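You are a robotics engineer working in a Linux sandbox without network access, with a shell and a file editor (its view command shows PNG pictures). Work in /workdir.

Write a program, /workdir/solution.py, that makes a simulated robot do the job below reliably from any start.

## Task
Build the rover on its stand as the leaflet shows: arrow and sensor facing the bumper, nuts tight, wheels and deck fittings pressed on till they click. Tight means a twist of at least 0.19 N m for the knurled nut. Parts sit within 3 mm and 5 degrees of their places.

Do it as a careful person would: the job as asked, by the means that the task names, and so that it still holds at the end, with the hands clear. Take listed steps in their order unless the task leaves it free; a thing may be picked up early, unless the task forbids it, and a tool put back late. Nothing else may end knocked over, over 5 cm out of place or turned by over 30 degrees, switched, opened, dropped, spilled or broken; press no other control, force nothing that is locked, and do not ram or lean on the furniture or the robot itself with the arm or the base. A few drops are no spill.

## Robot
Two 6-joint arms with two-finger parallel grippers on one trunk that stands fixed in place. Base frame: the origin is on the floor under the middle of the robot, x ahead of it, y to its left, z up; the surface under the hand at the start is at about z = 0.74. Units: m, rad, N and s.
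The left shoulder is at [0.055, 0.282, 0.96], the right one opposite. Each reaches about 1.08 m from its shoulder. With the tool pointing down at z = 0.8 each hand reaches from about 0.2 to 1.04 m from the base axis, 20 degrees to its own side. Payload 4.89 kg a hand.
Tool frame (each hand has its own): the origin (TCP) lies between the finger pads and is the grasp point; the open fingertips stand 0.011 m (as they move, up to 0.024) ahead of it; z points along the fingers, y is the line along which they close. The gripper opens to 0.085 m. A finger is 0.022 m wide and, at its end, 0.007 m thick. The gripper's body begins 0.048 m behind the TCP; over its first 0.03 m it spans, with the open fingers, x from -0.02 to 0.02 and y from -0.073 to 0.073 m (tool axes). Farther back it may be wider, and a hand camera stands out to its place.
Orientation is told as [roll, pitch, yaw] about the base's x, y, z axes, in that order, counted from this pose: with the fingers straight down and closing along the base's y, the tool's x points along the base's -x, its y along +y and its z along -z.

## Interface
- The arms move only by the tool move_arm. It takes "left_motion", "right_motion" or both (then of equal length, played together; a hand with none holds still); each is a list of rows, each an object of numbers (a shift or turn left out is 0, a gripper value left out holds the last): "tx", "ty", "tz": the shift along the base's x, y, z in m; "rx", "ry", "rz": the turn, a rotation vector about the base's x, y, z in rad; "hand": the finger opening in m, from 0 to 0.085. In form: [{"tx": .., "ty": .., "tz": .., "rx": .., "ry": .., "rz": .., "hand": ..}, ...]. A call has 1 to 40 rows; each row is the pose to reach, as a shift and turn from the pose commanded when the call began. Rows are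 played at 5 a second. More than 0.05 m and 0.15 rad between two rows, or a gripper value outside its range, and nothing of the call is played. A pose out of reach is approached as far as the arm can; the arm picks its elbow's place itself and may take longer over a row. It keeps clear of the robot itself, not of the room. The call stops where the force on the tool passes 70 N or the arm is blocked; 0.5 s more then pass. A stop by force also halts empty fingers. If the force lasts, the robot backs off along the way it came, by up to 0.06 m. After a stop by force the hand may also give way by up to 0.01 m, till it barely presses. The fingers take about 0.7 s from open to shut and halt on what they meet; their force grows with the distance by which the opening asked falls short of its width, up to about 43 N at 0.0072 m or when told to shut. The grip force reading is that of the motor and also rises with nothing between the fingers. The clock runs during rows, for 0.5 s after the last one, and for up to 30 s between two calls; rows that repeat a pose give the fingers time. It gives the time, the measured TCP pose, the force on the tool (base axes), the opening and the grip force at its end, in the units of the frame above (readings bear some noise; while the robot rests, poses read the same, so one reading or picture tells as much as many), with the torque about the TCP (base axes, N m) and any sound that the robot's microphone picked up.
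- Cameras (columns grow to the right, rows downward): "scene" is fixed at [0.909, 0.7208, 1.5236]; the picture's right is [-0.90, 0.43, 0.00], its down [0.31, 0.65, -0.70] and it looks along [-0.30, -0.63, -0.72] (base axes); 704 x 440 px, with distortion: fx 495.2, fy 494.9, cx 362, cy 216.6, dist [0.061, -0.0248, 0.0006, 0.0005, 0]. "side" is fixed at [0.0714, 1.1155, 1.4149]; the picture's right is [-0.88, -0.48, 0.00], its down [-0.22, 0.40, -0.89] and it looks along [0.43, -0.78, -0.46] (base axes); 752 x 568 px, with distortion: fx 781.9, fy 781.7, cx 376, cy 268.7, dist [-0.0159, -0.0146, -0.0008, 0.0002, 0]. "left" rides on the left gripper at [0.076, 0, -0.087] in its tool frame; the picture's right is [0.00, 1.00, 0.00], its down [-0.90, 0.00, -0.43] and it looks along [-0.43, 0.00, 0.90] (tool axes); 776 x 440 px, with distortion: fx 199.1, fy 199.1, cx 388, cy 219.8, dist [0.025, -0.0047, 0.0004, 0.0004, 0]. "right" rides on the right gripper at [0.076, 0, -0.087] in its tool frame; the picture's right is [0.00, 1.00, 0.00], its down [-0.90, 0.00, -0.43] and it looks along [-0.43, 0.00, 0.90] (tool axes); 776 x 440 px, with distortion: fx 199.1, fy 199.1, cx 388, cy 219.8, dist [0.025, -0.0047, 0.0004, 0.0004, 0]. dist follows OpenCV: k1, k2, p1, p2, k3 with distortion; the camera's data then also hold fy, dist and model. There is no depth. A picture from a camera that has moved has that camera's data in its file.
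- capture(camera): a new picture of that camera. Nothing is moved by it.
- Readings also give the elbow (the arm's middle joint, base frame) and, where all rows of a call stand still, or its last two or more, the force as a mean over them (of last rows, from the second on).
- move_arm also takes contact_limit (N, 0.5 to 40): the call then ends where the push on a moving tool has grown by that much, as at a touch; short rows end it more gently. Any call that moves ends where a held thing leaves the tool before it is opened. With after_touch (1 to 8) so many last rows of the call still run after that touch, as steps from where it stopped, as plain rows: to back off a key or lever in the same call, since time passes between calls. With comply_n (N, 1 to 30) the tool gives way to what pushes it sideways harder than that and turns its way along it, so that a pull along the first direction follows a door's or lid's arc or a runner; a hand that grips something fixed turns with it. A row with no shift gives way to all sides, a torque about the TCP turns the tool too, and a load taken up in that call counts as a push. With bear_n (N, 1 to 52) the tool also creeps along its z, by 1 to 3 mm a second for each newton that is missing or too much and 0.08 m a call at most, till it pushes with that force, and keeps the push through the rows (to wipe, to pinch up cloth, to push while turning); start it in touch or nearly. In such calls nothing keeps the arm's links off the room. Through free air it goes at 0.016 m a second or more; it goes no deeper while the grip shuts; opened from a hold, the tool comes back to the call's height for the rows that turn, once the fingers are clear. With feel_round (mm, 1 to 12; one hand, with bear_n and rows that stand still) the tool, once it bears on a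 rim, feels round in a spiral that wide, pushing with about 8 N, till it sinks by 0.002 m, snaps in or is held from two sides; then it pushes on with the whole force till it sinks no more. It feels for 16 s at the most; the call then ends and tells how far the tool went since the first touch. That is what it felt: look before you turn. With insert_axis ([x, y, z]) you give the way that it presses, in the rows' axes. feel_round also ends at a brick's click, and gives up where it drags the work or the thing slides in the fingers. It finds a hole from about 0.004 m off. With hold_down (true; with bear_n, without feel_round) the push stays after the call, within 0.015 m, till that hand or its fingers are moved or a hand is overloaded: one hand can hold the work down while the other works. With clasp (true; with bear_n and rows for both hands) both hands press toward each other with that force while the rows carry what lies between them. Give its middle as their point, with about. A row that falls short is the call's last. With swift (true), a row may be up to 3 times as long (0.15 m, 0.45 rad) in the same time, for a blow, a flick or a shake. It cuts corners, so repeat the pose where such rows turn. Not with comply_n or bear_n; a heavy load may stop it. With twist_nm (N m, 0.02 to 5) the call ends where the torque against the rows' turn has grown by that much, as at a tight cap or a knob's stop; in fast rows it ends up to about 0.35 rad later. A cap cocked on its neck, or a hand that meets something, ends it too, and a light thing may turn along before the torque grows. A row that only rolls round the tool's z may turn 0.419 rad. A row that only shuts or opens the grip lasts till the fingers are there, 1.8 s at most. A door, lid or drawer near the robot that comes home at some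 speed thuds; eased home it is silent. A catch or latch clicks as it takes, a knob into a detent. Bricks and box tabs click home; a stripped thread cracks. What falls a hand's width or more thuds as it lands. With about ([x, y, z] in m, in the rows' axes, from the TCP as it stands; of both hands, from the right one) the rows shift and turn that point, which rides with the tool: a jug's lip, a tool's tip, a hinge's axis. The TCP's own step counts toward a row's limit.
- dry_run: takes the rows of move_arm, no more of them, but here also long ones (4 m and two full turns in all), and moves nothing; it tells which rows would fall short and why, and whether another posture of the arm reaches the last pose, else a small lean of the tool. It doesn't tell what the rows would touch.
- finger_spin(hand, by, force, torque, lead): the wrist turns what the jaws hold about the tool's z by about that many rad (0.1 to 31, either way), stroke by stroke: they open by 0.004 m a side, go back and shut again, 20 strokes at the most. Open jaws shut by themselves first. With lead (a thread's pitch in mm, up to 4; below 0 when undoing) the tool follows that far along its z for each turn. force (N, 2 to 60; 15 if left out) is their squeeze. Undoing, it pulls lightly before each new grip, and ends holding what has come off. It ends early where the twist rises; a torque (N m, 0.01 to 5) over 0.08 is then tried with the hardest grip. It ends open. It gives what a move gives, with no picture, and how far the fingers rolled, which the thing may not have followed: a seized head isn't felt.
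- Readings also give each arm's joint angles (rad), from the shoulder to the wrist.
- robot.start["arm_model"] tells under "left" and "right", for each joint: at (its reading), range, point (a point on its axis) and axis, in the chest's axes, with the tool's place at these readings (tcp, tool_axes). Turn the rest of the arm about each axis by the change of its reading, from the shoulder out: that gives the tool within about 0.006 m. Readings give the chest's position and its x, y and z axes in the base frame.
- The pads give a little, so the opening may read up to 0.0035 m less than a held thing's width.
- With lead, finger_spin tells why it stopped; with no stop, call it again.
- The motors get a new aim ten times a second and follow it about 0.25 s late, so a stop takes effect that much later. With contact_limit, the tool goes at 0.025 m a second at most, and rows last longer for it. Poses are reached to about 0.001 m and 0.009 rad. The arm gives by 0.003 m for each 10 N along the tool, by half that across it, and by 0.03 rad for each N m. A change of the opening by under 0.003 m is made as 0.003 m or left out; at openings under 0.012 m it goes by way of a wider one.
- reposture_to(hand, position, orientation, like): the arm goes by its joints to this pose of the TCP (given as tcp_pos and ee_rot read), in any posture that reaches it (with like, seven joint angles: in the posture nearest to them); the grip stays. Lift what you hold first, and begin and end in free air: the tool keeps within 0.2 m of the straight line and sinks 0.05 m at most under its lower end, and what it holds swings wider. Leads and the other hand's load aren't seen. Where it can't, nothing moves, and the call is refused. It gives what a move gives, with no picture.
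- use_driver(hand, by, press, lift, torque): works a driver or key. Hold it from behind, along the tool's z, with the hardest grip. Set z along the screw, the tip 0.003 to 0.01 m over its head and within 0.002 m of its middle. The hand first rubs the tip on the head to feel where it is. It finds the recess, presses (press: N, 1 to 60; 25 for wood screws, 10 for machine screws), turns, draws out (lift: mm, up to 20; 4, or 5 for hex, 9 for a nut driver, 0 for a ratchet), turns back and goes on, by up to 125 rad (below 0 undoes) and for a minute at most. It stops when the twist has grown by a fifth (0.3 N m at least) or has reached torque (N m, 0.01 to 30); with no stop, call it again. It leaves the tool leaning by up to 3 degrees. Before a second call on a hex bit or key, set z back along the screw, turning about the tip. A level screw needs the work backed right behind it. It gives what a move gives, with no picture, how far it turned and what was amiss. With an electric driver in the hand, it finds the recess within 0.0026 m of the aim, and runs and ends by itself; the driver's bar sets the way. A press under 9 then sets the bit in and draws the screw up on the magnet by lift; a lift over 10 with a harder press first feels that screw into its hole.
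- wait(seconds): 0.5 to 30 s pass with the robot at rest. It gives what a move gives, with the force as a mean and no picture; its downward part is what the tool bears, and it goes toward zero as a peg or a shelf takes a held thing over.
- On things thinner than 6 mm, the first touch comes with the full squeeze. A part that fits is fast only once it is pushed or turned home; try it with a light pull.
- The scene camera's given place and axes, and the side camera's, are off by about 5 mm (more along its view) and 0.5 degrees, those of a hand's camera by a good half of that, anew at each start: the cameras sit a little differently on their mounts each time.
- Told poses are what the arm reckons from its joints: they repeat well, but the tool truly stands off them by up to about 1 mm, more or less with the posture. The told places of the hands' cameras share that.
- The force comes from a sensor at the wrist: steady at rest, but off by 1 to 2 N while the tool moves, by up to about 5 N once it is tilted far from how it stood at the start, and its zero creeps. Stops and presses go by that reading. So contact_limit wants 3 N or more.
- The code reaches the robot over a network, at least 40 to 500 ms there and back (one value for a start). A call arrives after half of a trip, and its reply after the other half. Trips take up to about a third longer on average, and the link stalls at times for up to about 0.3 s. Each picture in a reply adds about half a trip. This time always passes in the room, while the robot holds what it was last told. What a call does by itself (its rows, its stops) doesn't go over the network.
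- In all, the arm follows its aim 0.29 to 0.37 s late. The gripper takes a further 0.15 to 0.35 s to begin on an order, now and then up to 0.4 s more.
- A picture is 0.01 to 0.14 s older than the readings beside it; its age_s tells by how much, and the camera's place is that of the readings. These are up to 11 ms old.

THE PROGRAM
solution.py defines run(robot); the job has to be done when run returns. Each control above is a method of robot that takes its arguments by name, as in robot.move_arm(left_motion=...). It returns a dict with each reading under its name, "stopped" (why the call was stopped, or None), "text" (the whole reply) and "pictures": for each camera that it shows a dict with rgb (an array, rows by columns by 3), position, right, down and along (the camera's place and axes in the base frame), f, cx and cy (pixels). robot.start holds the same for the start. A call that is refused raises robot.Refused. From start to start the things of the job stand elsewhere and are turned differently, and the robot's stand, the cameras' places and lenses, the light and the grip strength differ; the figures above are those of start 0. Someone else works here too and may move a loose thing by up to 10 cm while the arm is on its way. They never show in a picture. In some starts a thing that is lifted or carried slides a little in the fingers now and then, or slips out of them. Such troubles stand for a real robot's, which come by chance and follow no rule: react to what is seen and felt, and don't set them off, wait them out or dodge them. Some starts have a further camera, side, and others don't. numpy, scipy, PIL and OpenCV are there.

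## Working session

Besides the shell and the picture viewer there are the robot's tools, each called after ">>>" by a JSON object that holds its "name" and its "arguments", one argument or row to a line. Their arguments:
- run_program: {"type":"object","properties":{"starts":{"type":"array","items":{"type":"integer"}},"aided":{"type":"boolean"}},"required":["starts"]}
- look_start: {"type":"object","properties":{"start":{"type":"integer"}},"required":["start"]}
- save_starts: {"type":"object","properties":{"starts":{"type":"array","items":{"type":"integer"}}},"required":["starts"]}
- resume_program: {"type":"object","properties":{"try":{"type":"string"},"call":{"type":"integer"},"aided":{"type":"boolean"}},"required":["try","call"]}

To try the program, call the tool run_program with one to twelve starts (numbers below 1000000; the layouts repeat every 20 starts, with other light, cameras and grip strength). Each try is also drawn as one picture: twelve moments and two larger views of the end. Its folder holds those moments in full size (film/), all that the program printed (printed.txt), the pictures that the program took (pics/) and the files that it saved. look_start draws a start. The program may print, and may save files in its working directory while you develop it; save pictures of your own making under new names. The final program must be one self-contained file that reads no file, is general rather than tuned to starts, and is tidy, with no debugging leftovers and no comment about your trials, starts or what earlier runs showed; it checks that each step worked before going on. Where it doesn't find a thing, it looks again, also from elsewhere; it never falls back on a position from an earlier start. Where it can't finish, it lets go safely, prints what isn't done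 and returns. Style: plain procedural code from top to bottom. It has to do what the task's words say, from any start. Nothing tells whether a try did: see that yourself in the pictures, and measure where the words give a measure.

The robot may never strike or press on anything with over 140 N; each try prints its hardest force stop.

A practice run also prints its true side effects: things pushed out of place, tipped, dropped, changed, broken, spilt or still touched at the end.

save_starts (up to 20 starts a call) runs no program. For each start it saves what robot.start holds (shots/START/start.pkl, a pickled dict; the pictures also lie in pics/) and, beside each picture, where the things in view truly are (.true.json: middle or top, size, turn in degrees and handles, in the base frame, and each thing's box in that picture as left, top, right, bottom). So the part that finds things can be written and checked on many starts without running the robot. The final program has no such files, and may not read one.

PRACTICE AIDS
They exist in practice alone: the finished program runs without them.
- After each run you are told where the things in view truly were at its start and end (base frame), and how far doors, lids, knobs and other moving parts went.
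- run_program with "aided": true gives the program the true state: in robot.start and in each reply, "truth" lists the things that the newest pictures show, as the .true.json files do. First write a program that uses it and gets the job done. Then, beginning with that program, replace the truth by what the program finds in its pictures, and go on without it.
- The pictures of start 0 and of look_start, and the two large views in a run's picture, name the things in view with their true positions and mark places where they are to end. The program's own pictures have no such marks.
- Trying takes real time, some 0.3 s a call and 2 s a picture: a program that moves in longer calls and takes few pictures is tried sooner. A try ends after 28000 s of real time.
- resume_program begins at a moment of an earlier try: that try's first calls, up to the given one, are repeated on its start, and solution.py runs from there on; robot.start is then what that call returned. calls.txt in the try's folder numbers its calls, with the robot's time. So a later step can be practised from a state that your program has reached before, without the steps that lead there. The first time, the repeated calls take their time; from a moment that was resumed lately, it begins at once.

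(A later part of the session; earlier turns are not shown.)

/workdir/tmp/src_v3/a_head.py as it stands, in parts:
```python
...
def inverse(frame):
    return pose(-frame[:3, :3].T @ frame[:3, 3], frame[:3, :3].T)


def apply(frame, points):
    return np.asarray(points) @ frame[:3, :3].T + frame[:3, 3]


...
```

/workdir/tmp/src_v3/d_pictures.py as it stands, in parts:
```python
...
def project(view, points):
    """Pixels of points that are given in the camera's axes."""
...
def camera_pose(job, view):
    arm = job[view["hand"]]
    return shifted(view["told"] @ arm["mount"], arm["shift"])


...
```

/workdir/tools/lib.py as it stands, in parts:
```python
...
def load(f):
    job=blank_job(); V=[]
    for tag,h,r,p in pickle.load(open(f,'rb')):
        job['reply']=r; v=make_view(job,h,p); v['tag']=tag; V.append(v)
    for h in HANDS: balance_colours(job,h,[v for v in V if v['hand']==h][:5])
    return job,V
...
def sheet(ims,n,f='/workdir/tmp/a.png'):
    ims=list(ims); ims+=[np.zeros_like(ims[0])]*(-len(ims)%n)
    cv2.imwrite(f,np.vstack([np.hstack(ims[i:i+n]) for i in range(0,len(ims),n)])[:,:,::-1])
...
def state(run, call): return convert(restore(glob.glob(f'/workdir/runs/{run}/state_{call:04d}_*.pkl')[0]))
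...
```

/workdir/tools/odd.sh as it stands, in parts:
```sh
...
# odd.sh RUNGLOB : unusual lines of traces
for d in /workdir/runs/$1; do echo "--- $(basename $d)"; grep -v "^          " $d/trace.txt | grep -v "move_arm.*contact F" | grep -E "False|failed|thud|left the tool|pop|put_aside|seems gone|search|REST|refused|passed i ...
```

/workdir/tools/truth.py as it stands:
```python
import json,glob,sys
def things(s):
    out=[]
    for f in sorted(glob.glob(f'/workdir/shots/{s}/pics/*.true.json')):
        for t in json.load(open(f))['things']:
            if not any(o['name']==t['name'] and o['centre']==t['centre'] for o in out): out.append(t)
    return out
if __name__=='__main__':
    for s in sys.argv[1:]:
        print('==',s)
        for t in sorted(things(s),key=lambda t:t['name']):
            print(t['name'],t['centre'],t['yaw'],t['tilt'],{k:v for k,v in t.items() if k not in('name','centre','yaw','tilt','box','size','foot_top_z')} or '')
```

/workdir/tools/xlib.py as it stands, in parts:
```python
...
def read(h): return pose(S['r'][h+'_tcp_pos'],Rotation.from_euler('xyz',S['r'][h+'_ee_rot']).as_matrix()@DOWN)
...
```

>>> {"name": "run_program", "arguments": {
  "starts": [200,201,202,205,206,207,209,210,211,213,218,219],
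  "aided": true
}}

```text
start 200: the program ran to its end; ended at 1966 s after 934 calls; force stops 0; side effects: none; picture: runs/020_start200/film.png
truly, at the start (base frame, m): gear motor middle [0.617, 0.277, 0.762], turned -93.0 degrees; gear motor middle [0.702, 0.273, 0.762], turned -93.0 degrees; gear motor middle [0.62, -0.091, 0.762], turned -90.0 degrees; gear motor middle [0.705, -0.091, 0.762], turned -90.0 degrees; battery pack middle [0.566, 0.483, 0.76], turned 156.0 degrees; top deck middle [0.779, 0.319, 0.762], turned -2.0 degrees; rover wheel middle [0.62, 0.375, 0.777], turned 177.0 degrees; rover wheel middle [0.705, 0.372, 0.777], turned 177.0 degrees; rover wheel middle [0.619, -0.19, 0.777], turned 0.0 degrees; rover wheel middle [0.706, -0.19, 0.777], turned 180.0 degrees; knurled nut middle [0.737, -0.235, 0.756], turned -178.0 degrees; knurled nut middle [0.631, -0.235, 0.756], turned 103.0 degrees; controller board middle [0.788, -0.085, 0.764], turned -90.0 degrees; range sensor middle [0.686, -0.311, 0.758], turned -162.0 degrees; stub antenna middle [0.788, -0.24, 0.794], turned -90.0 degrees; signal beacon middle [0.761, 0.03, 0.749], turned -99.0 degrees
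truly, at the end (base frame, m): gear motor middle [0.598, 0.128, 0.779], turned 95.0 degrees; gear motor middle [0.703, 0.128, 0.779], turned 179.0 degrees; gear motor middle [0.597, 0.053, 0.779], turned 84.0 degrees; gear motor middle [0.703, 0.052, 0.779], turned 83.0 degrees; battery pack middle [0.65, 0.09, 0.778], turned 90.0 degrees; top deck middle [0.651, 0.09, 0.796], turned -90.0 degrees; rover wheel middle [0.598, 0.16, 0.779], turned 180.0 degrees; rover wheel middle [0.704, 0.16, 0.779], turned 179.0 degrees; rover wheel middle [0.703, 0.02, 0.779], turned -1.0 degrees; rover wheel middle [0.597, 0.021, 0.779], turned 0.0 degrees; knurled nut middle [0.728, 0.09, 0.808], turned -168.0 degrees; knurled nut middle [0.572, 0.091, 0.808], turned -3.0 degrees; controller board middle [0.653, 0.09, 0.807], turned -90.0 degrees; range sensor middle [0.608, 0.09, 0.83], turned -91.0 degrees; stub antenna middle [0.695, 0.107, 0.837], turned -91.0 degrees; signal beacon middle [0.695, 0.075, 0.811], turned 15.0 degrees
The motor has slipped out of the left hand.
The wheel has slipped out of the right hand.
The wheel has slipped out of the right hand.
The beacon has slipped out of the right hand.
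The rover is built.

start 201: the program ran to its end; ended at 1930 s after 791 calls; force stops 0; side effects: none; picture: runs/020_start201/film.png
truly, at the start (base frame, m): gear motor middle [0.536, 0.162, 0.762], turned -95.0 degrees; gear motor middle [0.62, 0.154, 0.762], turned -95.0 degrees; gear motor middle [0.57, -0.191, 0.762], turned -90.0 degrees; gear motor middle [0.655, -0.191, 0.762], turned -90.0 degrees; battery pack middle [0.699, 0.347, 0.761], turned -97.0 degrees; top deck middle [0.699, 0.196, 0.762], turned -5.0 degrees; rover wheel middle [0.544, 0.26, 0.777], turned 175.0 degrees; rover wheel middle [0.628, 0.253, 0.777], turned 175.0 degrees; rover wheel middle [0.569, -0.29, 0.777], turned 0.0 degrees; rover wheel middle [0.656, -0.29, 0.777], turned 180.0 degrees; knurled nut middle [0.524, -0.38, 0.756], turned 114.0 degrees; knurled nut middle [0.518, -0.126, 0.749], turned 43.0 degrees; controller board middle [0.738, -0.185, 0.764], turned -90.0 degrees; range sensor middle [0.65, -0.339, 0.758], turned 180.0 degrees; stub antenna middle [0.738, -0.34, 0.794], turned -90.0 degrees; signal beacon middle [0.508, -0.449, 0.749], turned -112.0 degrees
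truly, at the end (base frame, m): gear motor middle [0.547, 0.029, 0.779], turned 95.0 degrees; gear motor middle [0.653, 0.027, 0.779], turned 95.0 degrees; gear motor middle [0.546, -0.047, 0.779], turned 83.0 degrees; gear motor middle [0.652, -0.049, 0.779], turned 83.0 degrees; battery pack middle [0.599, -0.01, 0.778], turned -91.0 degrees; top deck middle [0.6, -0.01, 0.796], turned -91.0 degrees; rover wheel middle [0.548, 0.061, 0.779], turned 179.0 degrees; rover wheel middle [0.654, 0.059, 0.779], turned 179.0 degrees; rover wheel middle [0.545, -0.079, 0.779], turned -1.0 degrees; rover wheel middle [0.651, -0.081, 0.779], turned -1.0 degrees; knurled nut middle [0.678, -0.011, 0.808], turned -50.0 degrees; knurled nut middle [0.522, -0.009, 0.808], turned -61.0 degrees; controller board middle [0.602, -0.01, 0.807], turned -91.0 degrees; range sensor middle [0.558, -0.01, 0.83], turned -91.0 degrees; stub antenna middle [0.644, 0.006, 0.837], turned -90.0 degrees; signal beacon middle [0.644, -0.026, 0.811], turned -163.0 degrees
The wheel has slipped out of the right hand.
The rover is built.

start 202: the program ran to its end; ended at 2164 s after 1063 calls; force stops 0; side effects: none; picture: runs/020_start202/film.png
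truly, at the start (base frame, m): gear motor middle [0.675, 0.29, 0.762], turned -88.0 degrees; gear motor middle [0.76, 0.295, 0.762], turned -88.0 degrees; gear motor middle [0.67, -0.041, 0.762], turned -89.0 degrees; gear motor middle [0.755, -0.041, 0.762], turned -89.0 degrees; battery pack middle [0.641, 0.482, 0.761], turned 21.0 degrees; top deck middle [0.832, 0.348, 0.762], turned 3.0 degrees; rover wheel middle [0.668, 0.388, 0.777], turned -177.0 degrees; rover wheel middle [0.753, 0.393, 0.777], turned -177.0 degrees; rover wheel middle [0.669, -0.14, 0.777], turned 0.0 degrees; rover wheel middle [0.756, -0.14, 0.777], turned 180.0 degrees; knurled nut middle [0.623, -0.2, 0.756], turned -34.0 degrees; knurled nut middle [0.653, -0.272, 0.756], turned -8.0 degrees; controller board middle [0.851, 0.027, 0.757], turned 76.0 degrees; range sensor middle [0.901, -0.118, 0.753], turned -22.0 degrees; stub antenna middle [0.838, -0.19, 0.794], turned -90.0 degrees; signal beacon middle [0.794, -0.221, 0.758], turned 161.0 degrees
truly, at the end (base frame, m): gear motor middle [0.648, 0.18, 0.779], turned 178.0 degrees; gear motor middle [0.754, 0.177, 0.779], turned 94.0 degrees; gear motor middle [0.646, 0.104, 0.779], turned 82.0 degrees; gear motor middle [0.752, 0.101, 0.779], turned 82.0 degrees; battery pack middle [0.7, 0.14, 0.778], turned 89.0 degrees; top deck middle [0.7, 0.14, 0.796], turned -91.0 degrees; rover wheel middle [0.649, 0.211, 0.779], turned -2.0 degrees; rover wheel middle [0.755, 0.209, 0.779], turned -2.0 degrees; rover wheel middle [0.645, 0.072, 0.779], turned -1.0 degrees; rover wheel middle [0.751, 0.069, 0.779], turned 0.0 degrees; knurled nut middle [0.622, 0.142, 0.808], turned -102.0 degrees; knurled nut middle [0.778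, 0.138, 0.808], turned -28.0 degrees; controller board middle [0.703, 0.14, 0.807], turned -91.0 degrees; range sensor middle [0.658, 0.141, 0.83], turned -92.0 degrees; stub antenna middle [0.745, 0.156, 0.837], turned -26.0 degrees; signal beacon middle [0.744, 0.124, 0.811], turned -112.0 degrees
The motor has slipped out of the left hand.
The motor has slipped out of the left hand.
The nut has slipped out of the right hand.
The wheel has slipped out of the left hand.
The wheel has slipped out of the left hand.
The sensor has slipped out of the right hand.
The antenna has slipped out of the right hand.
The beacon has slipped out of the right hand.
The rover is built.

start 205: the program ran to its end; ended at 3386 s after 1623 calls; force stops 0; side effects: none; picture: runs/020_start205/film.png
truly, at the start (base frame, m): gear motor middle [0.661, 0.193, 0.762], turned -81.0 degrees; gear motor middle [0.745, 0.206, 0.762], turned -81.0 degrees; gear motor middle [0.67, -0.141, 0.762], turned -90.0 degrees; gear motor middle [0.755, -0.141, 0.762], turned -90.0 degrees; battery pack middle [0.725, 0.398, 0.761], turned 124.0 degrees; top deck middle [0.812, 0.266, 0.762], turned 9.0 degrees; rover wheel middle [0.645, 0.29, 0.777], turned -171.0 degrees; rover wheel middle [0.729, 0.303, 0.777], turned -171.0 degrees; rover wheel middle [0.669, -0.24, 0.777], turned 0.0 degrees; rover wheel middle [0.756, -0.24, 0.777], turned 180.0 degrees; knurled nut middle [0.64, -0.329, 0.756], turned 79.0 degrees; knurled nut middle [0.888, -0.382, 0.751], turned -178.0 degrees; controller board middle [0.745, -0.367, 0.762], turned -15.0 degrees; range sensor middle [0.901, -0.283, 0.752], turned -12.0 degrees; stub antenna middle [0.838, -0.29, 0.794],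 turned -90.0 degrees; signal beacon middle [0.595, -0.252, 0.749], turned 152.0 degrees
truly, at the end (base frame, m): gear motor middle [0.647, 0.078, 0.779], turned 97.0 degrees; gear motor middle [0.753, 0.079, 0.779], turned 97.0 degrees; gear motor middle [0.647, 0.002, 0.779], turned 83.0 degrees; gear motor middle [0.754, 0.003, 0.779], turned 82.0 degrees; battery pack middle [0.701, 0.04, 0.778], turned 90.0 degrees; top deck middle [0.7, 0.041, 0.796], turned -90.0 degrees; rover wheel middle [0.647, 0.11, 0.779], turned 180.0 degrees; rover wheel middle [0.753, 0.11, 0.779], turned 180.0 degrees; rover wheel middle [0.648, -0.03, 0.779], turned 1.0 degrees; rover wheel middle [0.754, -0.029, 0.779], turned 1.0 degrees; knurled nut middle [0.622, 0.04, 0.808], turned 43.0 degrees; knurled nut middle [0.778, 0.041, 0.808], turned -45.0 degrees; controller board middle [0.702, 0.041, 0.807], turned -90.0 degrees; range sensor middle [0.658, 0.041, 0.83], turned -89.0 degrees; stub antenna middle [0.838, -0.29, 0.794], turned -74.0 degrees; signal beacon middle [0.595, -0.252, 0.749], turned 152.0 degrees
The battery has slipped out of the left hand.
The board has slipped out of the right hand.
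The sensor has slipped out of the right hand.
The antenna has slipped out of the right hand.
Not done: antenna, beacon

start 206: the program ran to its end; ended at 2218 s after 1100 calls; force stops 0; side effects: none; picture: runs/020_start206/film.png
truly, at the start (base frame, m): gear motor middle [0.6, 0.29, 0.762], turned -85.0 degrees; gear motor middle [0.685, 0.299, 0.762], turned -85.0 degrees; gear motor middle [0.62, -0.041, 0.762], turned -90.0 degrees; gear motor middle [0.705, -0.041, 0.762], turned -90.0 degrees; battery pack middle [0.572, 0.49, 0.761], turned 117.0 degrees; top deck middle [0.754, 0.355, 0.762], turned 6.0 degrees; rover wheel middle [0.589, 0.388, 0.777], turned -174.0 degrees; rover wheel middle [0.674, 0.397, 0.777], turned -174.0 degrees; rover wheel middle [0.619, -0.14, 0.777], turned 0.0 degrees; rover wheel middle [0.706, -0.14, 0.777], turned 180.0 degrees; knurled nut middle [0.698, -0.193, 0.756], turned 118.0 degrees; knurled nut middle [0.621, -0.294, 0.751], turned 48.0 degrees; controller board middle [0.756, 0.001, 0.763], turned 175.0 degrees; range sensor middle [0.786, -0.123, 0.787], turned -90.0 degrees; stub antenna middle [0.788, -0.19, 0.794], turned -90.0 degrees; signal beacon middle [0.861, -0.286, 0.749], turned -17.0 degrees
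truly, at the end (base frame, m): gear motor middle [0.704, 0.178, 0.779], turned 95.0 degrees; gear motor middle [0.598, 0.178, 0.779], turned 95.0 degrees; gear motor middle [0.597, 0.103, 0.779], turned 84.0 degrees; gear motor middle [0.703, 0.102, 0.779], turned 84.0 degrees; battery pack middle [0.65, 0.141, 0.778], turned 90.0 degrees; top deck middle [0.651, 0.14, 0.796], turned -90.0 degrees; rover wheel middle [0.598, 0.21, 0.779], turned 180.0 degrees; rover wheel middle [0.704, 0.21, 0.779], turned -1.0 degrees; rover wheel middle [0.597, 0.071, 0.779], turned 0.0 degrees; rover wheel middle [0.703, 0.07, 0.779], turned 180.0 degrees; knurled nut middle [0.572, 0.141, 0.808], turned 52.0 degrees; knurled nut middle [0.728, 0.14, 0.808], turned 139.0 degrees; controller board middle [0.653, 0.14, 0.807], turned -91.0 degrees; range sensor middle [0.608, 0.14, 0.83], turned -90.0 degrees; stub antenna middle [0.695, 0.156, 0.837], turned 79.0 degrees; signal beacon middle [0.695, 0.124, 0.811], turned 153.0 degrees
The motor has slipped out of the left hand.
The deck has slipped out of the left hand.
The wheel has slipped out of the left hand.
The wheel has slipped out of the left hand.
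The board has slipped out of the right hand.
The board has slipped out of the right hand.
The sensor has slipped out of the right hand.
The antenna has slipped out of the right hand.
The rover is built.

start 207: the program ran to its end; ended at 2164 s after 960 calls; force stops 0; side effects: none; picture: runs/020_start207/film.png
truly, at the start (base frame, m): gear motor middle [0.624, 0.211, 0.762], turned -88.0 degrees; gear motor middle [0.709, 0.215, 0.762], turned -88.0 degrees; gear motor middle [0.62, -0.141, 0.762], turned -90.0 degrees; gear motor middle [0.705, -0.141, 0.762], turned -90.0 degrees; battery pack middle [0.61, 0.361, 0.761], turned -156.0 degrees; top deck middle [0.781, 0.268, 0.762], turned 3.0 degrees; rover wheel middle [0.618, 0.309, 0.777], turned -177.0 degrees; rover wheel middle [0.703, 0.314, 0.777], turned -177.0 degrees; rover wheel middle [0.619, -0.24, 0.777], turned 0.0 degrees; rover wheel middle [0.706, -0.24, 0.777], turned 180.0 degrees; knurled nut middle [0.6, -0.394, 0.749], turned -8.0 degrees; knurled nut middle [0.722, -0.293, 0.756], turned 55.0 degrees; controller board middle [0.788, -0.135, 0.764], turned -90.0 degrees; range sensor middle [0.552, -0.201, 0.753], turned 148.0 degrees; stub antenna middle [0.788, -0.29, 0.794], turned -90.0 degrees; signal beacon middle [0.613, -0.281, 0.758], turned 136.0 degrees
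truly, at the end (base frame, m): gear motor middle [0.598, 0.079, 0.779], turned 94.0 degrees; gear motor middle [0.704, 0.077, 0.779], turned 95.0 degrees; gear motor middle [0.597, 0.003, 0.779], turned 83.0 degrees; gear motor middle [0.702, 0.001, 0.779], turned 82.0 degrees; battery pack middle [0.65, 0.04, 0.778], turned -91.0 degrees; top deck middle [0.65, 0.04, 0.796], turned -91.0 degrees; rover wheel middle [0.599, 0.111, 0.779], turned 178.0 degrees; rover wheel middle [0.705, 0.108, 0.779], turned -1.0 degrees; rover wheel middle [0.596, -0.029, 0.779], turned -1.0 degrees; rover wheel middle [0.701, -0.031, 0.779], turned 178.0 degrees; knurled nut middle [0.728, 0.038, 0.808], turned -30.0 degrees; knurled nut middle [0.572, 0.042, 0.808], turned 88.0 degrees; controller board middle [0.652, 0.04, 0.807], turned -92.0 degrees; range sensor middle [0.608, 0.041, 0.83], turned -92.0 degrees; stub antenna middle [0.695, 0.056, 0.837], turned 92.0 degrees; signal beacon middle [0.694, 0.024, 0.811], turned -61.0 degrees
The motor has slipped out of the left hand.
The battery has slipped out of the left hand.
The wheel has slipped out of the left hand.
The sensor has slipped out of the right hand.
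The antenna has slipped out of the right hand.
The rover is built.

start 209: the program ran to its end; ended at 1107 s after 655 calls; force stops 0; side effects: none; picture: runs/020_start209/film.png
truly, at the start (base frame, m): gear motor middle [0.712, 0.103, 0.762], turned -89.0 degrees; gear motor middle [0.797, 0.104, 0.762], turned -89.0 degrees; gear motor middle [0.72, -0.241, 0.762], turned -90.0 degrees; gear motor middle [0.805, -0.241, 0.762], turned -90.0 degrees; battery pack middle [0.856, 0.289, 0.761], turned 18.0 degrees; top deck middle [0.871, 0.154, 0.762], turned 1.0 degrees; rover wheel middle [0.709, 0.201, 0.777], turned -179.0 degrees; rover wheel middle [0.794, 0.203, 0.777], turned -179.0 degrees; rover wheel middle [0.719, -0.34, 0.777], turned 0.0 degrees; rover wheel middle [0.804, -0.34, 0.777], turned 0.0 degrees; knurled nut middle [0.669, -0.493, 0.749], turned -174.0 degrees; knurled nut middle [0.874, -0.482, 0.756], turned -66.0 degrees; controller board middle [0.872, -0.175, 0.758], turned 138.0 degrees; range sensor middle [0.886, -0.323, 0.787], turned -90.0 degrees; stub antenna middle [0.888, -0.39, 0.794], turned -90.0 degrees; signal beacon middle [0.847, -0.408, 0.758], turned 49.0 degrees
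truly, at the end (base frame, m): gear motor middle [0.697, -0.021, 0.779], turned -92.0 degrees; gear motor middle [0.803, -0.02, 0.779], turned -93.0 degrees; gear motor middle [0.697, -0.099, 0.779], turned -87.0 degrees; gear motor middle [0.804, -0.098, 0.779], turned -86.0 degrees; battery pack middle [0.75, -0.06, 0.778], turned 91.0 degrees; top deck middle [0.75, -0.059, 0.796], turned -90.0 degrees; rover wheel middle [0.709, 0.201, 0.777], turned -179.0 degrees; rover wheel middle [0.794, 0.203, 0.777], turned -179.0 degrees; rover wheel middle [0.719, -0.34, 0.777], turned 0.0 degrees; rover wheel middle [0.804, -0.34, 0.777], turned 0.0 degrees; knurled nut middle [0.672, -0.06, 0.814], turned 148.0 degrees; knurled nut middle [0.631, -0.087, 0.747], turned -179.0 degrees; controller board middle [0.872, -0.175, 0.758], turned 138.0 degrees; range sensor middle [0.886, -0.323, 0.787], turned -90.0 degrees; stub antenna middle [0.888, -0.39, 0.794], turned -90.0 degrees; signal beacon middle [0.847, -0.408, 0.758], turned 49.0 degrees
The motor has slipped out of the left hand.
The motor has slipped out of the left hand.
The nut has slipped out of the right hand.
The nut has slipped out of the right hand.
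The nut has slipped out of the right hand.
The nut has slipped out of the right hand.
The nut has slipped out of the right hand.
Not done: front nut, rear nut, front left wheel, front right wheel, pressing the front wheels home, rear left wheel, rear right wheel, pressing the rear wheels home, board, sensor, antenna, beacon

start 210: the program ran to its end; ended at 1855 s after 891 calls; force stops 0; side effects: none; picture: runs/020_start210/film.png
truly, at the start (base frame, m): gear motor middle [0.544, 0.212, 0.762], turned -88.0 degrees; gear motor middle [0.629, 0.217, 0.762], turned -88.0 degrees; gear motor middle [0.566, -0.135, 0.762], turned -88.0 degrees; gear motor middle [0.651, -0.132, 0.762], turned -88.0 degrees; battery pack middle [0.589, 0.384, 0.761], turned 156.0 degrees; top deck middle [0.701, 0.269, 0.762], turned 3.0 degrees; rover wheel middle [0.538, 0.311, 0.777], turned -177.0 degrees; rover wheel middle [0.623, 0.315, 0.777], turned -177.0 degrees; rover wheel middle [0.569, -0.234, 0.777], turned 2.0 degrees; rover wheel middle [0.656, -0.23, 0.777], turned -178.0 degrees; knurled nut middle [0.789, -0.18, 0.749], turned 67.0 degrees; knurled nut middle [0.701, -0.357, 0.756], turned 14.0 degrees; controller board middle [0.734, -0.122, 0.764], turned -88.0 degrees; range sensor middle [0.735, -0.21, 0.787], turned -88.0 degrees; stub antenna middle [0.74, -0.277, 0.794], turned -88.0 degrees; signal beacon middle [0.635, -0.273, 0.758], turned 107.0 degrees
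truly, at the end (base frame, m): gear motor middle [0.548, 0.08, 0.779], turned 93.0 degrees; gear motor middle [0.654, 0.077, 0.779], turned 94.0 degrees; gear motor middle [0.546, 0.004, 0.779], turned 82.0 degrees; gear motor middle [0.652, 0.001, 0.779], turned 83.0 degrees; battery pack middle [0.6, 0.04, 0.778], turned 89.0 degrees; top deck middle [0.601, 0.04, 0.796], turned -92.0 degrees; rover wheel middle [0.55, 0.112, 0.779], turned 177.0 degrees; rover wheel middle [0.655, 0.109, 0.779], turned 178.0 degrees; rover wheel middle [0.546, -0.028, 0.779], turned -1.0 degrees; rover wheel middle [0.652, -0.031, 0.779], turned 179.0 degrees; knurled nut middle [0.522, 0.042, 0.808], turned 56.0 degrees; knurled nut middle [0.678, 0.038, 0.808], turned -12.0 degrees; controller board middle [0.603, 0.04, 0.807], turned -91.0 degrees; range sensor middle [0.558, 0.041, 0.83], turned -92.0 degrees; stub antenna middle [0.645, 0.056, 0.837], turned -86.0 degrees; signal beacon middle [0.644, 0.024, 0.811], turned -28.0 degrees
The motor has slipped out of the left hand.
The wheel has slipped out of the right hand.
The board has slipped out of the right hand.
The beacon has slipped out of the right hand.
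The rover is built.

start 211: the program ran to its end; ended at 2816 s after 1526 calls; force stops 0; side effects: none; picture: runs/020_start211/film.png
truly, at the start (base frame, m): gear motor middle [0.626, 0.206, 0.762], turned -94.0 degrees; gear motor middle [0.711, 0.2, 0.762], turned -94.0 degrees; gear motor middle [0.67, -0.141, 0.762], turned -90.0 degrees; gear motor middle [0.755, -0.141, 0.762], turned -90.0 degrees; battery pack middle [0.729, 0.412, 0.761], turned -121.0 degrees; top deck middle [0.789, 0.243, 0.762], turned -4.0 degrees; rover wheel middle [0.632, 0.305, 0.777], turned 176.0 degrees; rover wheel middle [0.717, 0.299, 0.777], turned 176.0 degrees; rover wheel middle [0.669, -0.24, 0.777], turned 0.0 degrees; rover wheel middle [0.756, -0.24, 0.777], turned 180.0 degrees; knurled nut middle [0.681, -0.305, 0.756], turned 96.0 degrees; knurled nut middle [0.786, -0.362, 0.756], turned 130.0 degrees; controller board middle [0.838, -0.135, 0.764], turned -90.0 degrees; range sensor middle [0.606, -0.374, 0.75], turned 21.0 degrees; stub antenna middle [0.838, -0.29, 0.794], turned -90.0 degrees; signal beacon middle [0.913, -0.258, 0.749], turned -164.0 degrees
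truly, at the end (base frame, m): gear motor middle [0.647, 0.079, 0.779], turned 94.0 degrees; gear motor middle [0.753, 0.078, 0.779], turned 94.0 degrees; gear motor middle [0.646, 0.003, 0.779], turned 84.0 degrees; gear motor middle [0.752, 0.002, 0.779], turned 84.0 degrees; battery pack middle [0.699, 0.04, 0.778], turned -90.0 degrees; top deck middle [0.7, 0.04, 0.796], turned -91.0 degrees; rover wheel middle [0.648, 0.111, 0.779], turned 178.0 degrees; rover wheel middle [0.754, 0.109, 0.779], turned 179.0 degrees; rover wheel middle [0.646, -0.029, 0.779], turned -1.0 degrees; rover wheel middle [0.752, -0.03, 0.779], turned 180.0 degrees; knurled nut middle [0.622, 0.041, 0.808], turned 110.0 degrees; knurled nut middle [0.778, 0.039, 0.808], turned 59.0 degrees; controller board middle [0.689, -0.064, 0.753], turned -161.0 degrees; range sensor middle [0.606, -0.374, 0.75], turned 21.0 degrees; stub antenna middle [0.838, -0.29, 0.794], turned -90.0 degrees; signal beacon middle [0.913, -0.258, 0.749], turned -164.0 degrees
The motor has slipped out of the right hand.
The motor has slipped out of the right hand.
The motor has slipped out of the left hand.
The wheel has slipped out of the left hand.
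The board has slipped out of the right hand.
Not done: board, sensor, antenna, beacon

start 213: the program ran to its end; ended at 2651 s after 1500 calls; force stops 0; side effects: none; picture: runs/020_start213/film.png
truly, at the start (base frame, m): gear motor middle [0.706, 0.259, 0.762], turned -88.0 degrees; gear motor middle [0.791, 0.263, 0.762], turned -88.0 degrees; gear motor middle [0.72, -0.091, 0.762], turned -90.0 degrees; gear motor middle [0.805, -0.091, 0.762], turned -90.0 degrees; battery pack middle [0.701, 0.435, 0.761], turned -45.0 degrees; top deck middle [0.863, 0.316, 0.762], turned 3.0 degrees; rover wheel middle [0.7, 0.357, 0.777], turned -177.0 degrees; rover wheel middle [0.784, 0.362, 0.777], turned -177.0 degrees; rover wheel middle [0.719, -0.19, 0.777], turned 0.0 degrees; rover wheel middle [0.806, -0.19, 0.777], turned 180.0 degrees; knurled nut middle [0.713, -0.322, 0.756], turned -76.0 degrees; knurled nut middle [0.784, -0.24, 0.756], turned -145.0 degrees; controller board middle [0.946, -0.255, 0.757], turned -20.0 degrees; range sensor middle [0.671, -0.253, 0.758], turned -159.0 degrees; stub antenna middle [0.888, -0.24, 0.794], turned -90.0 degrees; signal beacon middle [0.91, -0.351, 0.749], turned -67.0 degrees
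truly, at the end (base frame, m): gear motor middle [0.697, 0.129, 0.779], turned 94.0 degrees; gear motor middle [0.803, 0.128, 0.779], turned 95.0 degrees; gear motor middle [0.697, 0.053, 0.779], turned 83.0 degrees; gear motor middle [0.802, 0.052, 0.779], turned 84.0 degrees; battery pack middle [0.749, 0.09, 0.778], turned -90.0 degrees; top deck middle [0.75, 0.091, 0.796], turned -90.0 degrees; rover wheel middle [0.698, 0.161, 0.779], turned 179.0 degrees; rover wheel middle [0.804, 0.16, 0.779], turned -1.0 degrees; rover wheel middle [0.697, 0.021, 0.779], turned 0.0 degrees; rover wheel middle [0.802, 0.02, 0.779], turned 180.0 degrees; knurled nut middle [0.828, 0.09, 0.808], turned -114.0 degrees; knurled nut middle [0.672, 0.091, 0.808], turned 156.0 degrees; controller board middle [0.97, -0.275, 0.753], turned -43.0 degrees; range sensor middle [0.657, -0.229, 0.753], turned 157.0 degrees; stub antenna middle [0.888, -0.24, 0.794], turned -90.0 degrees; signal beacon middle [0.91, -0.351, 0.749], turned -67.0 degrees
The nut has slipped out of the right hand.
The sensor has slipped out of the right hand.
The wheel has slipped out of the left hand.
The wheel has slipped out of the left hand.
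The board has slipped out of the right hand.
The board has slipped out of the right hand.
Not done: board, sensor, antenna, beacon

start 218: the program ran to its end; ended at 3069 s after 1457 calls; force stops 0; side effects: none; picture: runs/020_start218/film.png
truly, at the start (base frame, m): gear motor middle [0.696, 0.167, 0.762], turned -95.0 degrees; gear motor middle [0.781, 0.161, 0.762], turned -95.0 degrees; gear motor middle [0.72, -0.191, 0.762], turned -90.0 degrees; gear motor middle [0.805, -0.191, 0.762], turned -90.0 degrees; battery pack middle [0.784, 0.324, 0.761], turned -49.0 degrees; top deck middle [0.859, 0.204, 0.762], turned -4.0 degrees; rover wheel middle [0.703, 0.266, 0.777], turned 176.0 degrees; rover wheel middle [0.787, 0.26, 0.777], turned 176.0 degrees; rover wheel middle [0.719, -0.29, 0.777], turned 0.0 degrees; rover wheel middle [0.806, -0.29, 0.777], turned 180.0 degrees; knurled nut middle [0.691, -0.346, 0.756], turned -36.0 degrees; knurled nut middle [0.789, -0.343, 0.756], turned 144.0 degrees; controller board middle [0.888, -0.185, 0.764], turned -90.0 degrees; range sensor middle [0.853, -0.354, 0.763], turned -156.0 degrees; stub antenna middle [0.888, -0.34, 0.794], turned -90.0 degrees; signal beacon middle [0.671, -0.422, 0.758], turned 86.0 degrees
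truly, at the end (base frame, m): gear motor middle [0.7, 0.021, 0.78], turned 124.0 degrees; gear motor middle [0.806, 0.033, 0.782], turned 124.0 degrees; gear motor middle [0.708, -0.055, 0.782], turned -55.0 degrees; gear motor middle [0.814, -0.043, 0.784], turned -55.0 degrees; battery pack middle [0.758, -0.01, 0.782], turned -84.0 degrees; top deck middle [0.757, -0.01, 0.8], turned -84.0 degrees; rover wheel middle [0.696, 0.053, 0.779], turned 158.0 degrees; rover wheel middle [0.802, 0.065, 0.781], turned 175.0 degrees; rover wheel middle [0.818, -0.075, 0.785], turned 3.0 degrees; rover wheel middle [0.712, -0.086, 0.783], turned -3.0 degrees; knurled nut middle [0.679, -0.018, 0.81], turned -83.0 degrees; knurled nut middle [0.834, -0.001, 0.812], turned 86.0 degrees; controller board middle [0.759, -0.01, 0.81], turned -83.0 degrees; range sensor middle [0.559, -0.079, 0.751], turned -90.0 degrees; stub antenna middle [0.889, -0.341, 0.794], turned -90.0 degrees; signal beacon middle [0.673, -0.425, 0.758], turned 92.0 degrees
The motor has slipped out of the right hand.
The motor has slipped out of the right hand.
The nut has slipped out of the right hand.
The wheel has slipped out of the right hand.
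The wheel has slipped out of the left hand.
The sensor has slipped out of the right hand.
Not done: sensor, antenna, beacon

start 219: the program ran to its end; ended at 1883 s after 855 calls; force stops 0; side effects: none; picture: runs/020_start219/film.png
truly, at the start (base frame, m): gear motor middle [0.658, 0.153, 0.762], turned -95.0 degrees; gear motor middle [0.743, 0.146, 0.762], turned -95.0 degrees; gear motor middle [0.67, -0.191, 0.762], turned -90.0 degrees; gear motor middle [0.755, -0.191, 0.762], turned -90.0 degrees; battery pack middle [0.731, 0.353, 0.761], turned -141.0 degrees; top deck middle [0.822, 0.189, 0.762], turned -5.0 degrees; rover wheel middle [0.666, 0.252, 0.777], turned 175.0 degrees; rover wheel middle [0.75, 0.245, 0.777], turned 175.0 degrees; rover wheel middle [0.669, -0.29, 0.777], turned 0.0 degrees; rover wheel middle [0.756, -0.29, 0.777], turned 180.0 degrees; knurled nut middle [0.612, -0.16, 0.749], turned -157.0 degrees; knurled nut middle [0.624, -0.413, 0.756], turned -51.0 degrees; controller board middle [0.855, -0.127, 0.757], turned -20.0 degrees; range sensor middle [0.836, -0.273, 0.787], turned -90.0 degrees; stub antenna middle [0.838, -0.34, 0.794], turned -90.0 degrees; signal beacon middle [0.773, -0.33, 0.758], turned 158.0 degrees
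truly, at the end (base frame, m): gear motor middle [0.648, 0.029, 0.779], turned 95.0 degrees; gear motor middle [0.753, 0.027, 0.779], turned 95.0 degrees; gear motor middle [0.647, -0.047, 0.779], turned 82.0 degrees; gear motor middle [0.752, -0.048, 0.779], turned 83.0 degrees; battery pack middle [0.7, -0.01, 0.778], turned -91.0 degrees; top deck middle [0.7, -0.01, 0.796], turned -91.0 degrees; rover wheel middle [0.648, 0.061, 0.779], turned 179.0 degrees; rover wheel middle [0.754, 0.059, 0.779], turned -1.0 degrees; rover wheel middle [0.646, -0.078, 0.779], turned -1.0 degrees; rover wheel middle [0.752, -0.08, 0.779], turned 179.0 degrees; knurled nut middle [0.622, -0.008, 0.808], turned 162.0 degrees; knurled nut middle [0.778, -0.011, 0.808], turned -81.0 degrees; controller board middle [0.702, -0.01, 0.807], turned -91.0 degrees; range sensor middle [0.658, -0.009, 0.83], turned -91.0 degrees; stub antenna middle [0.745, 0.006, 0.837], turned -86.0 degrees; signal beacon middle [0.744, -0.026, 0.811], turned -61.0 degrees
The wheel has slipped out of the left hand.
The wheel has slipped out of the left hand.
The board has slipped out of the right hand.
The rover is built.
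```

```bash
cd /workdir; f(){ grep -v "^          " runs/$1/trace.txt | grep -v "move_arm.*contact F" | sed 's/the commanded pose is now the measured one//; s/np.float64//g' | awk -v p="$2" 'f||$0~p{f=1;print}' | head -${3:-40} | cut -c1-165; }; f 020_start209 "== front nut" 75
```

```text
[334|580] == front nut real 1257s
[341|591]  refit nut True 1.26 [ 669.3 -493.9  748.6][-10.5 -11.  120.4] moved [ 0.4 -0.3 -0.5]
[341|591]  plan right nut seat least 0.8 cost 0.48 w 25 pick spin 61 lean 15 room [3.2] place spin 5 lean 0 room [6.5] grip [ 0.   0.  22.4] 1.1s
[346|601]  approach right short 0.2 off [ 0.5 -0.1  0.2][-0.  -0.1  0.1] F [1.8 1.  1.2]
[349|605]  pick True w 0.0248
[351|608]  DROP nut [ -79.2 -260.8   65.3]
[354|612]  travel failed right [671.4 -60.  859.9][-180.     0.  -174.6] at [ 668.9 -324.5  852.4][ 173.9    7.1 -142.7]
[356|615]  search nut [ 668.1 -330.3  891.9]
[364|623]  find nut [((1.25), array([ 642.2, -284.4,  747.7]))]
[370|630]  refit nut True 1.27 [ 642.2 -284.3  747.9][-179.     1.5  -46.5] moved [-0.   0.1  0.2]
[370|630] == front nut real 1344s
[376|637]  refit nut True 1.07 [ 642.2 -284.4  747.9][178.4   0.2 -47.8] moved [ 0.  -0.1  0.1]
[376|637]  plan right nut REST least 0.8 cost 3.23 w 25 pick spin -146 lean 58 room [2.2] place spin -45 lean 30 room [4.3] grip [-5.6 -0.  21.2] 13.1s
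[383|665]  approach right short -0.1 off [ 0.6 -0.5  0.2][ 0.1 -0.   0.1] F [4.  0.7 1. ]
[386|669]  pick True w 0.0231
[389|680]  approach right short 4.6 off [0.3 0.  4.6][-0.   0.1  0. ] F [ 0.7 -1.6  0.1]
[391|682] == front nut real 1443s
[397|689]  refit nut True 1.07 [ 564.9 -129.6  751.8][ -88.3   -3.2 -135.8] moved [ 0.4 -0.2 -1.1]
[397|689]  plan right nut REST least -0.4 cost 1.52 w 25 pick spin -46 lean 58 room [3.4] place spin -0 lean 30 room [3.6] grip [-1.1  0.  23.5] 7.3s
[403|707]  approach right short -0.5 off [-0.1  0.7 -0.2][-0.  -0.2 -0.2] F [3.4 2.  1.8]
[406|710]  pick True w 0.0231
[409|721]  approach right short 3.6 off [ 0.3 -0.5  3.6][ 0.1 -0.1  0.1] F [ 2.4 -0.7  0.3]
[411|724] == front nut real 1520s
[417|732]  refit nut True 1.08 [ 564.1 -129.5  747.6][   1.6    0.7 -153.1] moved [-0.6  0.5  0.4]
[417|732]  plan right nut seat least -0.4 cost 0.24 w 25 pick spin 7 lean 2 room [3.8] place spin 35 lean 0 room [4.5] grip [ 0.   0.  20.4] 0.5s
[424|742]  approach right short -0.3 off [ 0.1 -0.  -0.3][-0.1  0.2  0.2] F [ 0.8 -0.2  0.5]
[427|745]  pick True w 0.0231
[430|749]  move_arm left {} | stopped in row 1 (right hand): the held thing left the tool;  F [0.0, 0.4, 0.1] w 0.0853
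[430|749]  travel failed left [ 721.6   49.8 1011.9][-180.    45.8   65.4] at [ 453.4  307.9 1000.1][-179.4    0.   178.6]
[434|755]  rover True 0.55 [ 0.5 -0.4  1. ][-0.  -0.  -0.2] helper [0.2 0.7 0.3]
[434|755]  line_up True grip change [ 1.4 -0.  22.9][-0.  19.6 -0. ] [-0.1, 0.91] w 0.0
[436|759]  search nut [671.3 -60.  898. ]
[444|765]  find nut []
[444|765] == front nut real 1597s
[451|775]  refit nut True 1.16 [ 873.6 -482.3  756.1][-0.3  0.6 19.4] moved [ 0.3 -1.  -1.7]
[451|775]  plan right nut REST least 0.8 cost 0.57 w 25 pick spin 93 lean 1 room [2.5] place spin -0 lean 0 room [6.5] grip [-2.5 -0.  20.4] 7.1s
[456|791]  approach right short -0.2 off [ 0.   0.1 -0.2][-0.   0.2  0.1] F [ 0.8 -0.7  0. ]
[459|795]  pick True w 0.0231
[464|806]  approach right short 3.9 off [0.2 0.4 3.9][ 0.2 -0.1  0.2] F [ 0.5 -0.7  0.5]
[466|809] == front nut real 1683s
[472|815]  refit nut True 1.35 [ 565.8 -129.1  746.5][   0.3    0.4 -161.8] moved [ 0.7  0.2 -0.9]
[472|815]  plan right nut seat least -0.4 cost 0.30 w 25 pick spin 10 lean 0 room [3.3] place spin -22 lean 0 room [4.5] grip [-0.  -0.  20.4] 1.0s
[477|824]  approach right short -0.5 off [ 0.2  0.3 -0.5][-0.3 -0.   0.2] F [ 0.2 -1.  -0.8]
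[480|827]  pick True w 0.0224
[481|828]  move_arm right {} | stopped in row 1 (right hand): the held thing left the tool;  F [0.5, 0.1, 0.2] w 0.0
[481|828]  travel failed right [671.9 -60.  858.8][180.    0.  158.2] at [ 566.  -128.7  814.3][ 179.8    0.  -169.9]
[483|831]  search nut [ 566.  -128.9  854.3]
[491|838]  find nut [((1.25), array([ 547.4, -167.3,  746.9])), ((1.22), array([672.2, -60.4, 813.5]))]
[497|845]  refit nut True 1.33 [ 547.  -166.6  747.8][-179.5   -1.3 -136.4] moved [-0.5  0.7  1. ]
[497|845] == front nut real 1749s
[503|853]  refit nut True 1.05 [ 546.7 -166.9  747.7][-179.2   -0.6 -112.5] moved [-0.2 -0.3 -0.1]
[503|853]  plan right nut REST least 0.8 cost 3.23 w 25 pick spin -58 lean 59 room [1.9] place spin -45 lean 30 room [4.3] grip [-5.6 -0.  21.2] 12.0s
[505|870]  seems gone nut
[505|870]  pick False w 0.0333
[505|870] == front nut real 1794s
[511|877]  refit nut True 1.24 [ 546.2 -167.4  748.4][-178.7    0.9    2.7] moved [-0.5 -0.5  0.7]
[511|877]  plan right nut REST least 0.8 cost 3.14 w 25 pick spin 129 lean 58 room [2.6] place spin -45 lean 30 room [4.3] grip [-5.6 -0.  21.2] 11.0s
[517|901]  approach right short 0.1 off [-0.2  0.4 -0.4][-0.1  0.2  0.1] F [ 0.7 -2.6 -1.6]
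[520|905]  pick True w 0.0248
[524|916]  approach right short 4.3 off [-0.   0.4  4.3][-0.4 -0.1  0.1] F [ 0.3 -2.4 -1.9]
[526|919] == front nut real 1884s
[532|926]  refit nut True 1.02 [ 565.7 -130.2  750.9][ 89.7 -34.9  45.7] moved [ 0.9 -0.9 -1.9]
[532|926]  plan right nut REST least -0.4 cost 1.67 w 25 pick spin -45 lean 60 room [4.3] place spin -0 lean 30 room [3.6] grip [-3.6  0.  25. ] 7.3s
[539|944]  approach right short -0.0 off [0.4 0.6 0.2][-0.1 -0.1  0.1] F [3.7 1.8 1.6]
[542|947]  pick True w 0.0231
[545|957]  approach right short 4.1 off [ 0.3 -0.1  4.1][ 0.1 -0.1 -0. ] F [ 1.2 -0.9  0.6]
[547|960] == front nut real 1958s
[553|967]  refit nut True 1.04 [ 564.9 -130.2  747.4][   2.5   -0.2 -138.3] moved [-0.3 -0.3 -0.3]
[553|967]  plan right nut seat least -0.4 cost 0.28 w 25 pick spin -53 lean 2 room [3.9] place spin 38 lean 0 room [4.5] grip [ 0.   0.  20.4] 0.5s
[560|977]  approach right short -0.2 off [-0.1 -0.1 -0.2][-0.1 -0.2 -0.1] F [ 0.1 -0.8  0.2]
[563|981]  pick True w 0.0231
[565|984]  move_arm right {} | stopped in row 10 (right hand): the held thing left the tool;  F [1.3, -0.6, -1.2] w 0.0
[565|984]  travel failed right [671.9 -60.  858.8][-180.     0.  -141.8] at [643.2 -79.1 854.8][-179.3    0.3 -166.4]
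[567|988]  search nut [642.8 -78.6 894.7]
[575|995]  find nut [((1.13), array([628.4, -90.8, 748.4])), ((0.93), array([674.2, -60. , 815. ]))]
```

```bash
cd /workdir; cat > tools/from.sh <<'E'
#!/bin/bash
# from.sh RUN PATTERN N
grep -v "^          " /workdir/runs/$1/trace.txt | grep -v "move_arm.*contact F" | sed 's/the commanded pose is now the measured one//; s/np.float64//g; s/array//g; s/   */ /g' | awk -v p="$2" 'f||$0~p{f=1;print}' | grep -vE "${X:-zzzz}" | head -${3:-40} | cut -c1-${W:-150}
E
chmod +x tools/from.sh; tools/from.sh 020_start205 "== antenna" 22; echo; X="approach|pick True" tools/from.sh 020_start211 "== board" 30; echo;  X="approach|pick True" tools/from.sh 020_start213 "== board" 42
```

```text
[787|1880] == antenna real 3693s
[793|1891] refit antenna True 0.94 [ 837.7 -290.6 758.6][ 0.5 0. 177.9] moved [-0. -0.5 0.2]
[793|1891] plan right antenna seat least 0.8 cost 0.43 w 13 pick spin 13 lean 15 room [7.9] place spin 11 lean 15 room [6.4] grip [ 4.1 0. 33.4] 2.2s
[798|1902] approach right short 0.1 off [ 0.2 -0.1 0.1][-0.2 0. -0.1] F [-0.5 -1.1 0.7]
[801|1907] DROP antenna [ 137.5 -330.3 65.6]
[806|1914] search antenna [ 823.2 -294.4 867.6]
[814|1923] find antenna []
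[814|1923] pick False w 0.0847
[814|1923] == antenna real 3764s
[814|1923] search antenna [ 755.2 -259.9 775.5]
[822|1933] find antenna []
[822|1933] search antenna [755.2 340.1 775.5]
[831|1946] find antenna [((0.61), ([954.9, 147.8, 758.7]))]
[837|1957] refit antenna False 0.27 [984.8 165.9 751.7][ 25.9 -77.5 4.7] moved [0. 0. 0.]
[837|1957] search antenna [695.2 30.1 775.5]
[846|1971] find antenna []
[846|1971] search antenna [695.2 50.1 775.5]
[855|1986] find antenna []
[855|1986] search antenna [ 495.2 -209.9 775.5]
[864|2000] find antenna []
[864|2000] search antenna [495.2 290.1 775.5]
[873|2014] find antenna []

[703|1660] == board real 3113s
[709|1668] refit board True 1.04 [ 836.5 -134.4 758.2][-0.6 1. -0.2] moved [-0.4 0.9 -0.1]
[709|1668] plan right board seat least 0.8 cost 0.53 w 49 pick spin -0 lean 1 room [4.9] place spin -1 lean 0 room [5.] grip [ 0. 0. 24.7] 5.1s
[719|1691] DROP board [ 110.9 -139.4 75.9]
[722|1696] travel failed right [701.3 40.1 855. ][179.9 -0.1 179.5] at [810. -99.1 859.7][-179.2 0. 179.6]
[724|1700] search board [809.9 -99. 899.9]
[732|1707] find board []
[732|1707] == board real 3195s
[732|1707] search board [ 753.9 -259.7 775. ]
[740|1715] find board []
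[740|1715] search board [753.9 340.3 775. ]
[749|1728] find board []
[749|1728] search board [693.9 30.3 775. ]
[758|1743] find board []
[758|1743] search board [693.9 50.3 775. ]
[767|1757] find board []
[767|1757] search board [ 493.9 -209.7 775. ]
[776|1769] find board []
[776|1769] search board [493.9 290.3 775. ]
[785|1780] find board []
[785|1780] search board [ 793.9 -339.7 775. ]
[794|1790] find board []
[794|1790] search board [793.9 420.3 775. ]
[803|1802] find board []
[803|1802] == board real 3351s
[803|1802] search board [ 753.9 -259.7 775. ]
[812|1816] find board []
[812|1816] search board [753.9 340.3 775. ]
[821|1828] find board []
[821|1828] search board [693.9 30.3 775. ]

[743|1679] == board real 3192s
[749|1688] refit board True 0.91 [ 943.4 -255.5 750.9][19.5 10.3 73.3] moved [ 1. 0.6 -0.9]
[749|1688] plan right board REST least 0.8 cost 1.01 w 36 pick spin -15 lean 15 room [4.4] place spin -45 lean 30 room [5.4] grip [ 3.2 0. 22.1] 8.5s
[758|1712] DROP board [ 194.9 -345.1 28.6]
[763|1720] search board [ 938.5 -242.9 848.8]
[769|1725] find board [((1.07), ([ 956.5, -259.8, 753.2]))]
[775|1734] refit board True 1.07 [ 956.7 -259.5 747.1][ 0.8 1.7 84.8] moved [ 0. 0.5 -0.3]
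[775|1734] pick False w 0.0853
[775|1734] == board real 3307s
[781|1741] refit board True 1.07 [ 956.9 -259.7 746.8][ 1.1 1.5 84.4] moved [ 0.2 -0.1 -0.3]
[781|1741] plan right board seat least 0.8 cost 1.16 w 49 pick spin -96 lean 14 room [2.1] place spin 180 lean 15 room [4.3] grip [-4.2 -0. 26. ] 0.6s
[792|1763] move_arm right {} | heard: thud stopped in row 4 (right hand): the held thing left the tool; F [-0.4, 0.6, 0.3] w 0.034
[792|1763] travel failed right [750.1 90.8 855.9][179.7 -14.9 -0.3] at [ 940.1 -232.7 889.7][174.9 -12.2 107.6]
[794|1766] search board [ 939.4 -241.9 928.6]
[800|1773] find board []
[800|1773] == board real 3402s
[800|1773] search board [ 805.1 -209.6 774.8]
[808|1781] find board []
[808|1781] search board [805.1 390.4 774.8]
[817|1794] find board []
[817|1794] search board [745.1 80.4 774.8]
[824|1805] find board []
[824|1805] search board [745.1 100.4 774.8]
[833|1817] find board []
[833|1817] search board [ 545.1 -159.6 774.8]
[842|1830] find board []
[842|1830] search board [545.1 340.4 774.8]
[851|1839] find board []
[851|1839] search board [ 845.1 -289.6 774.8]
[860|1849] find board []
[860|1849] search board [845.1 470.4 774.8]
[869|1862] find board []
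[869|1862] == board real 3540s
[869|1862] search board [ 805.1 -209.6 774.8]
[878|1873] find board []
[878|1873] search board [805.1 390.4 774.8]
[887|1884] find board []
[887|1884] search board [745.1 80.4 774.8]
[894|1894] find board []
[894|1894] search board [745.1 100.4 774.8]
[903|1905] find board []
[903|1905] search board [ 545.1 -159.6 774.8]
```

```bash
cd /workdir; ls runs/020_start211/pics | head -4; ls runs/020_start211/pics | wc -l; sed -n 1,3p runs/020_start211/calls.txt | cut -c1-150; grep -n capture runs/020_start211/calls.txt | sed -n 1,2p; cat >> tools/lib.py <<'E'
def views(run, job, first, last):
    V=pickle.load(open(f'/workdir/runs/{run}/views.pkl','rb')); files=sorted(glob.glob(f'/workdir/runs/{run}/pics/*.png'),key=lambda f:int(f.split('/')[-1].split('_')[0]))
    files=[f for f in files if int(f.split('/')[-1].split('_')[0])>0]; out=[]
    for v,f in zip(V,files):
        if first<=v['call']<=last:
            rgb=cv2.imread(f)[:,:,::-1].copy(); v['lens']['rgb']=rgb; v['image']=cv2.GaussianBlur(np.float32(rgb),(0,0),0.6); v['balance']=job[v['hand']]['balance']; v['file']=f; out.append(v)
    return out
def crop(job,v,point,half=0.06,size=300):
    C=camera_pose(job,v); p=apply(inverse(C),np.array(point)); c=project(v,p); s=size/(2*half*v['lens']['f']/p[2])
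    im=cv2.warpAffine(v['lens']['rgb'],np.array([[s,0,size/2-s*c[0]],[0,s,size/2-s*c[1]]]),(size,size),flags=cv2.INTER_CUBIC)
    return np.ascontiguousarray((255*(im/255.)**0.8).astype(np.uint8)[::-1,::-1])
E
cat > tmp/v6.py <<'E'
exec(open('/workdir/tools/lib.py').read())
ims=[]
for run,call,a,b,p in (('020_start211',732,725,732,(0.689,-0.064,0.753)),('020_start213',800,795,800,(0.97,-0.275,0.753)),('020_start205',814,807,814,(0.838,-0.29,0.79))):
    job=state(run,call); V=views(run,job,a,b); print([ (v['call'],v['file'][-14:]) for v in V])
    ims+=[crop(job,v,p) for v in (V+V)[:4]]
sheet(ims,4)
E
python3 tmp/v6.py
```

```text
000_left.json
000_left.png
000_right.json
000_right.png
1116
1 1.7 s move_arm
2 1.9 s capture
3 3.5 s move_arm
2:2 1.9 s capture
4:4 3.8 s capture
[(726, '/785_right.png'), (728, '/787_right.png'), (730, '/789_right.png'), (732, '/791_right.png')]
[(796, '/854_right.png'), (798, '/856_right.png'), (800, '/858_right.png')]
[(808, '/868_right.png'), (810, '/871_right.png'), (812, '/873_right.png'), (814, '/875_right.png')]
```

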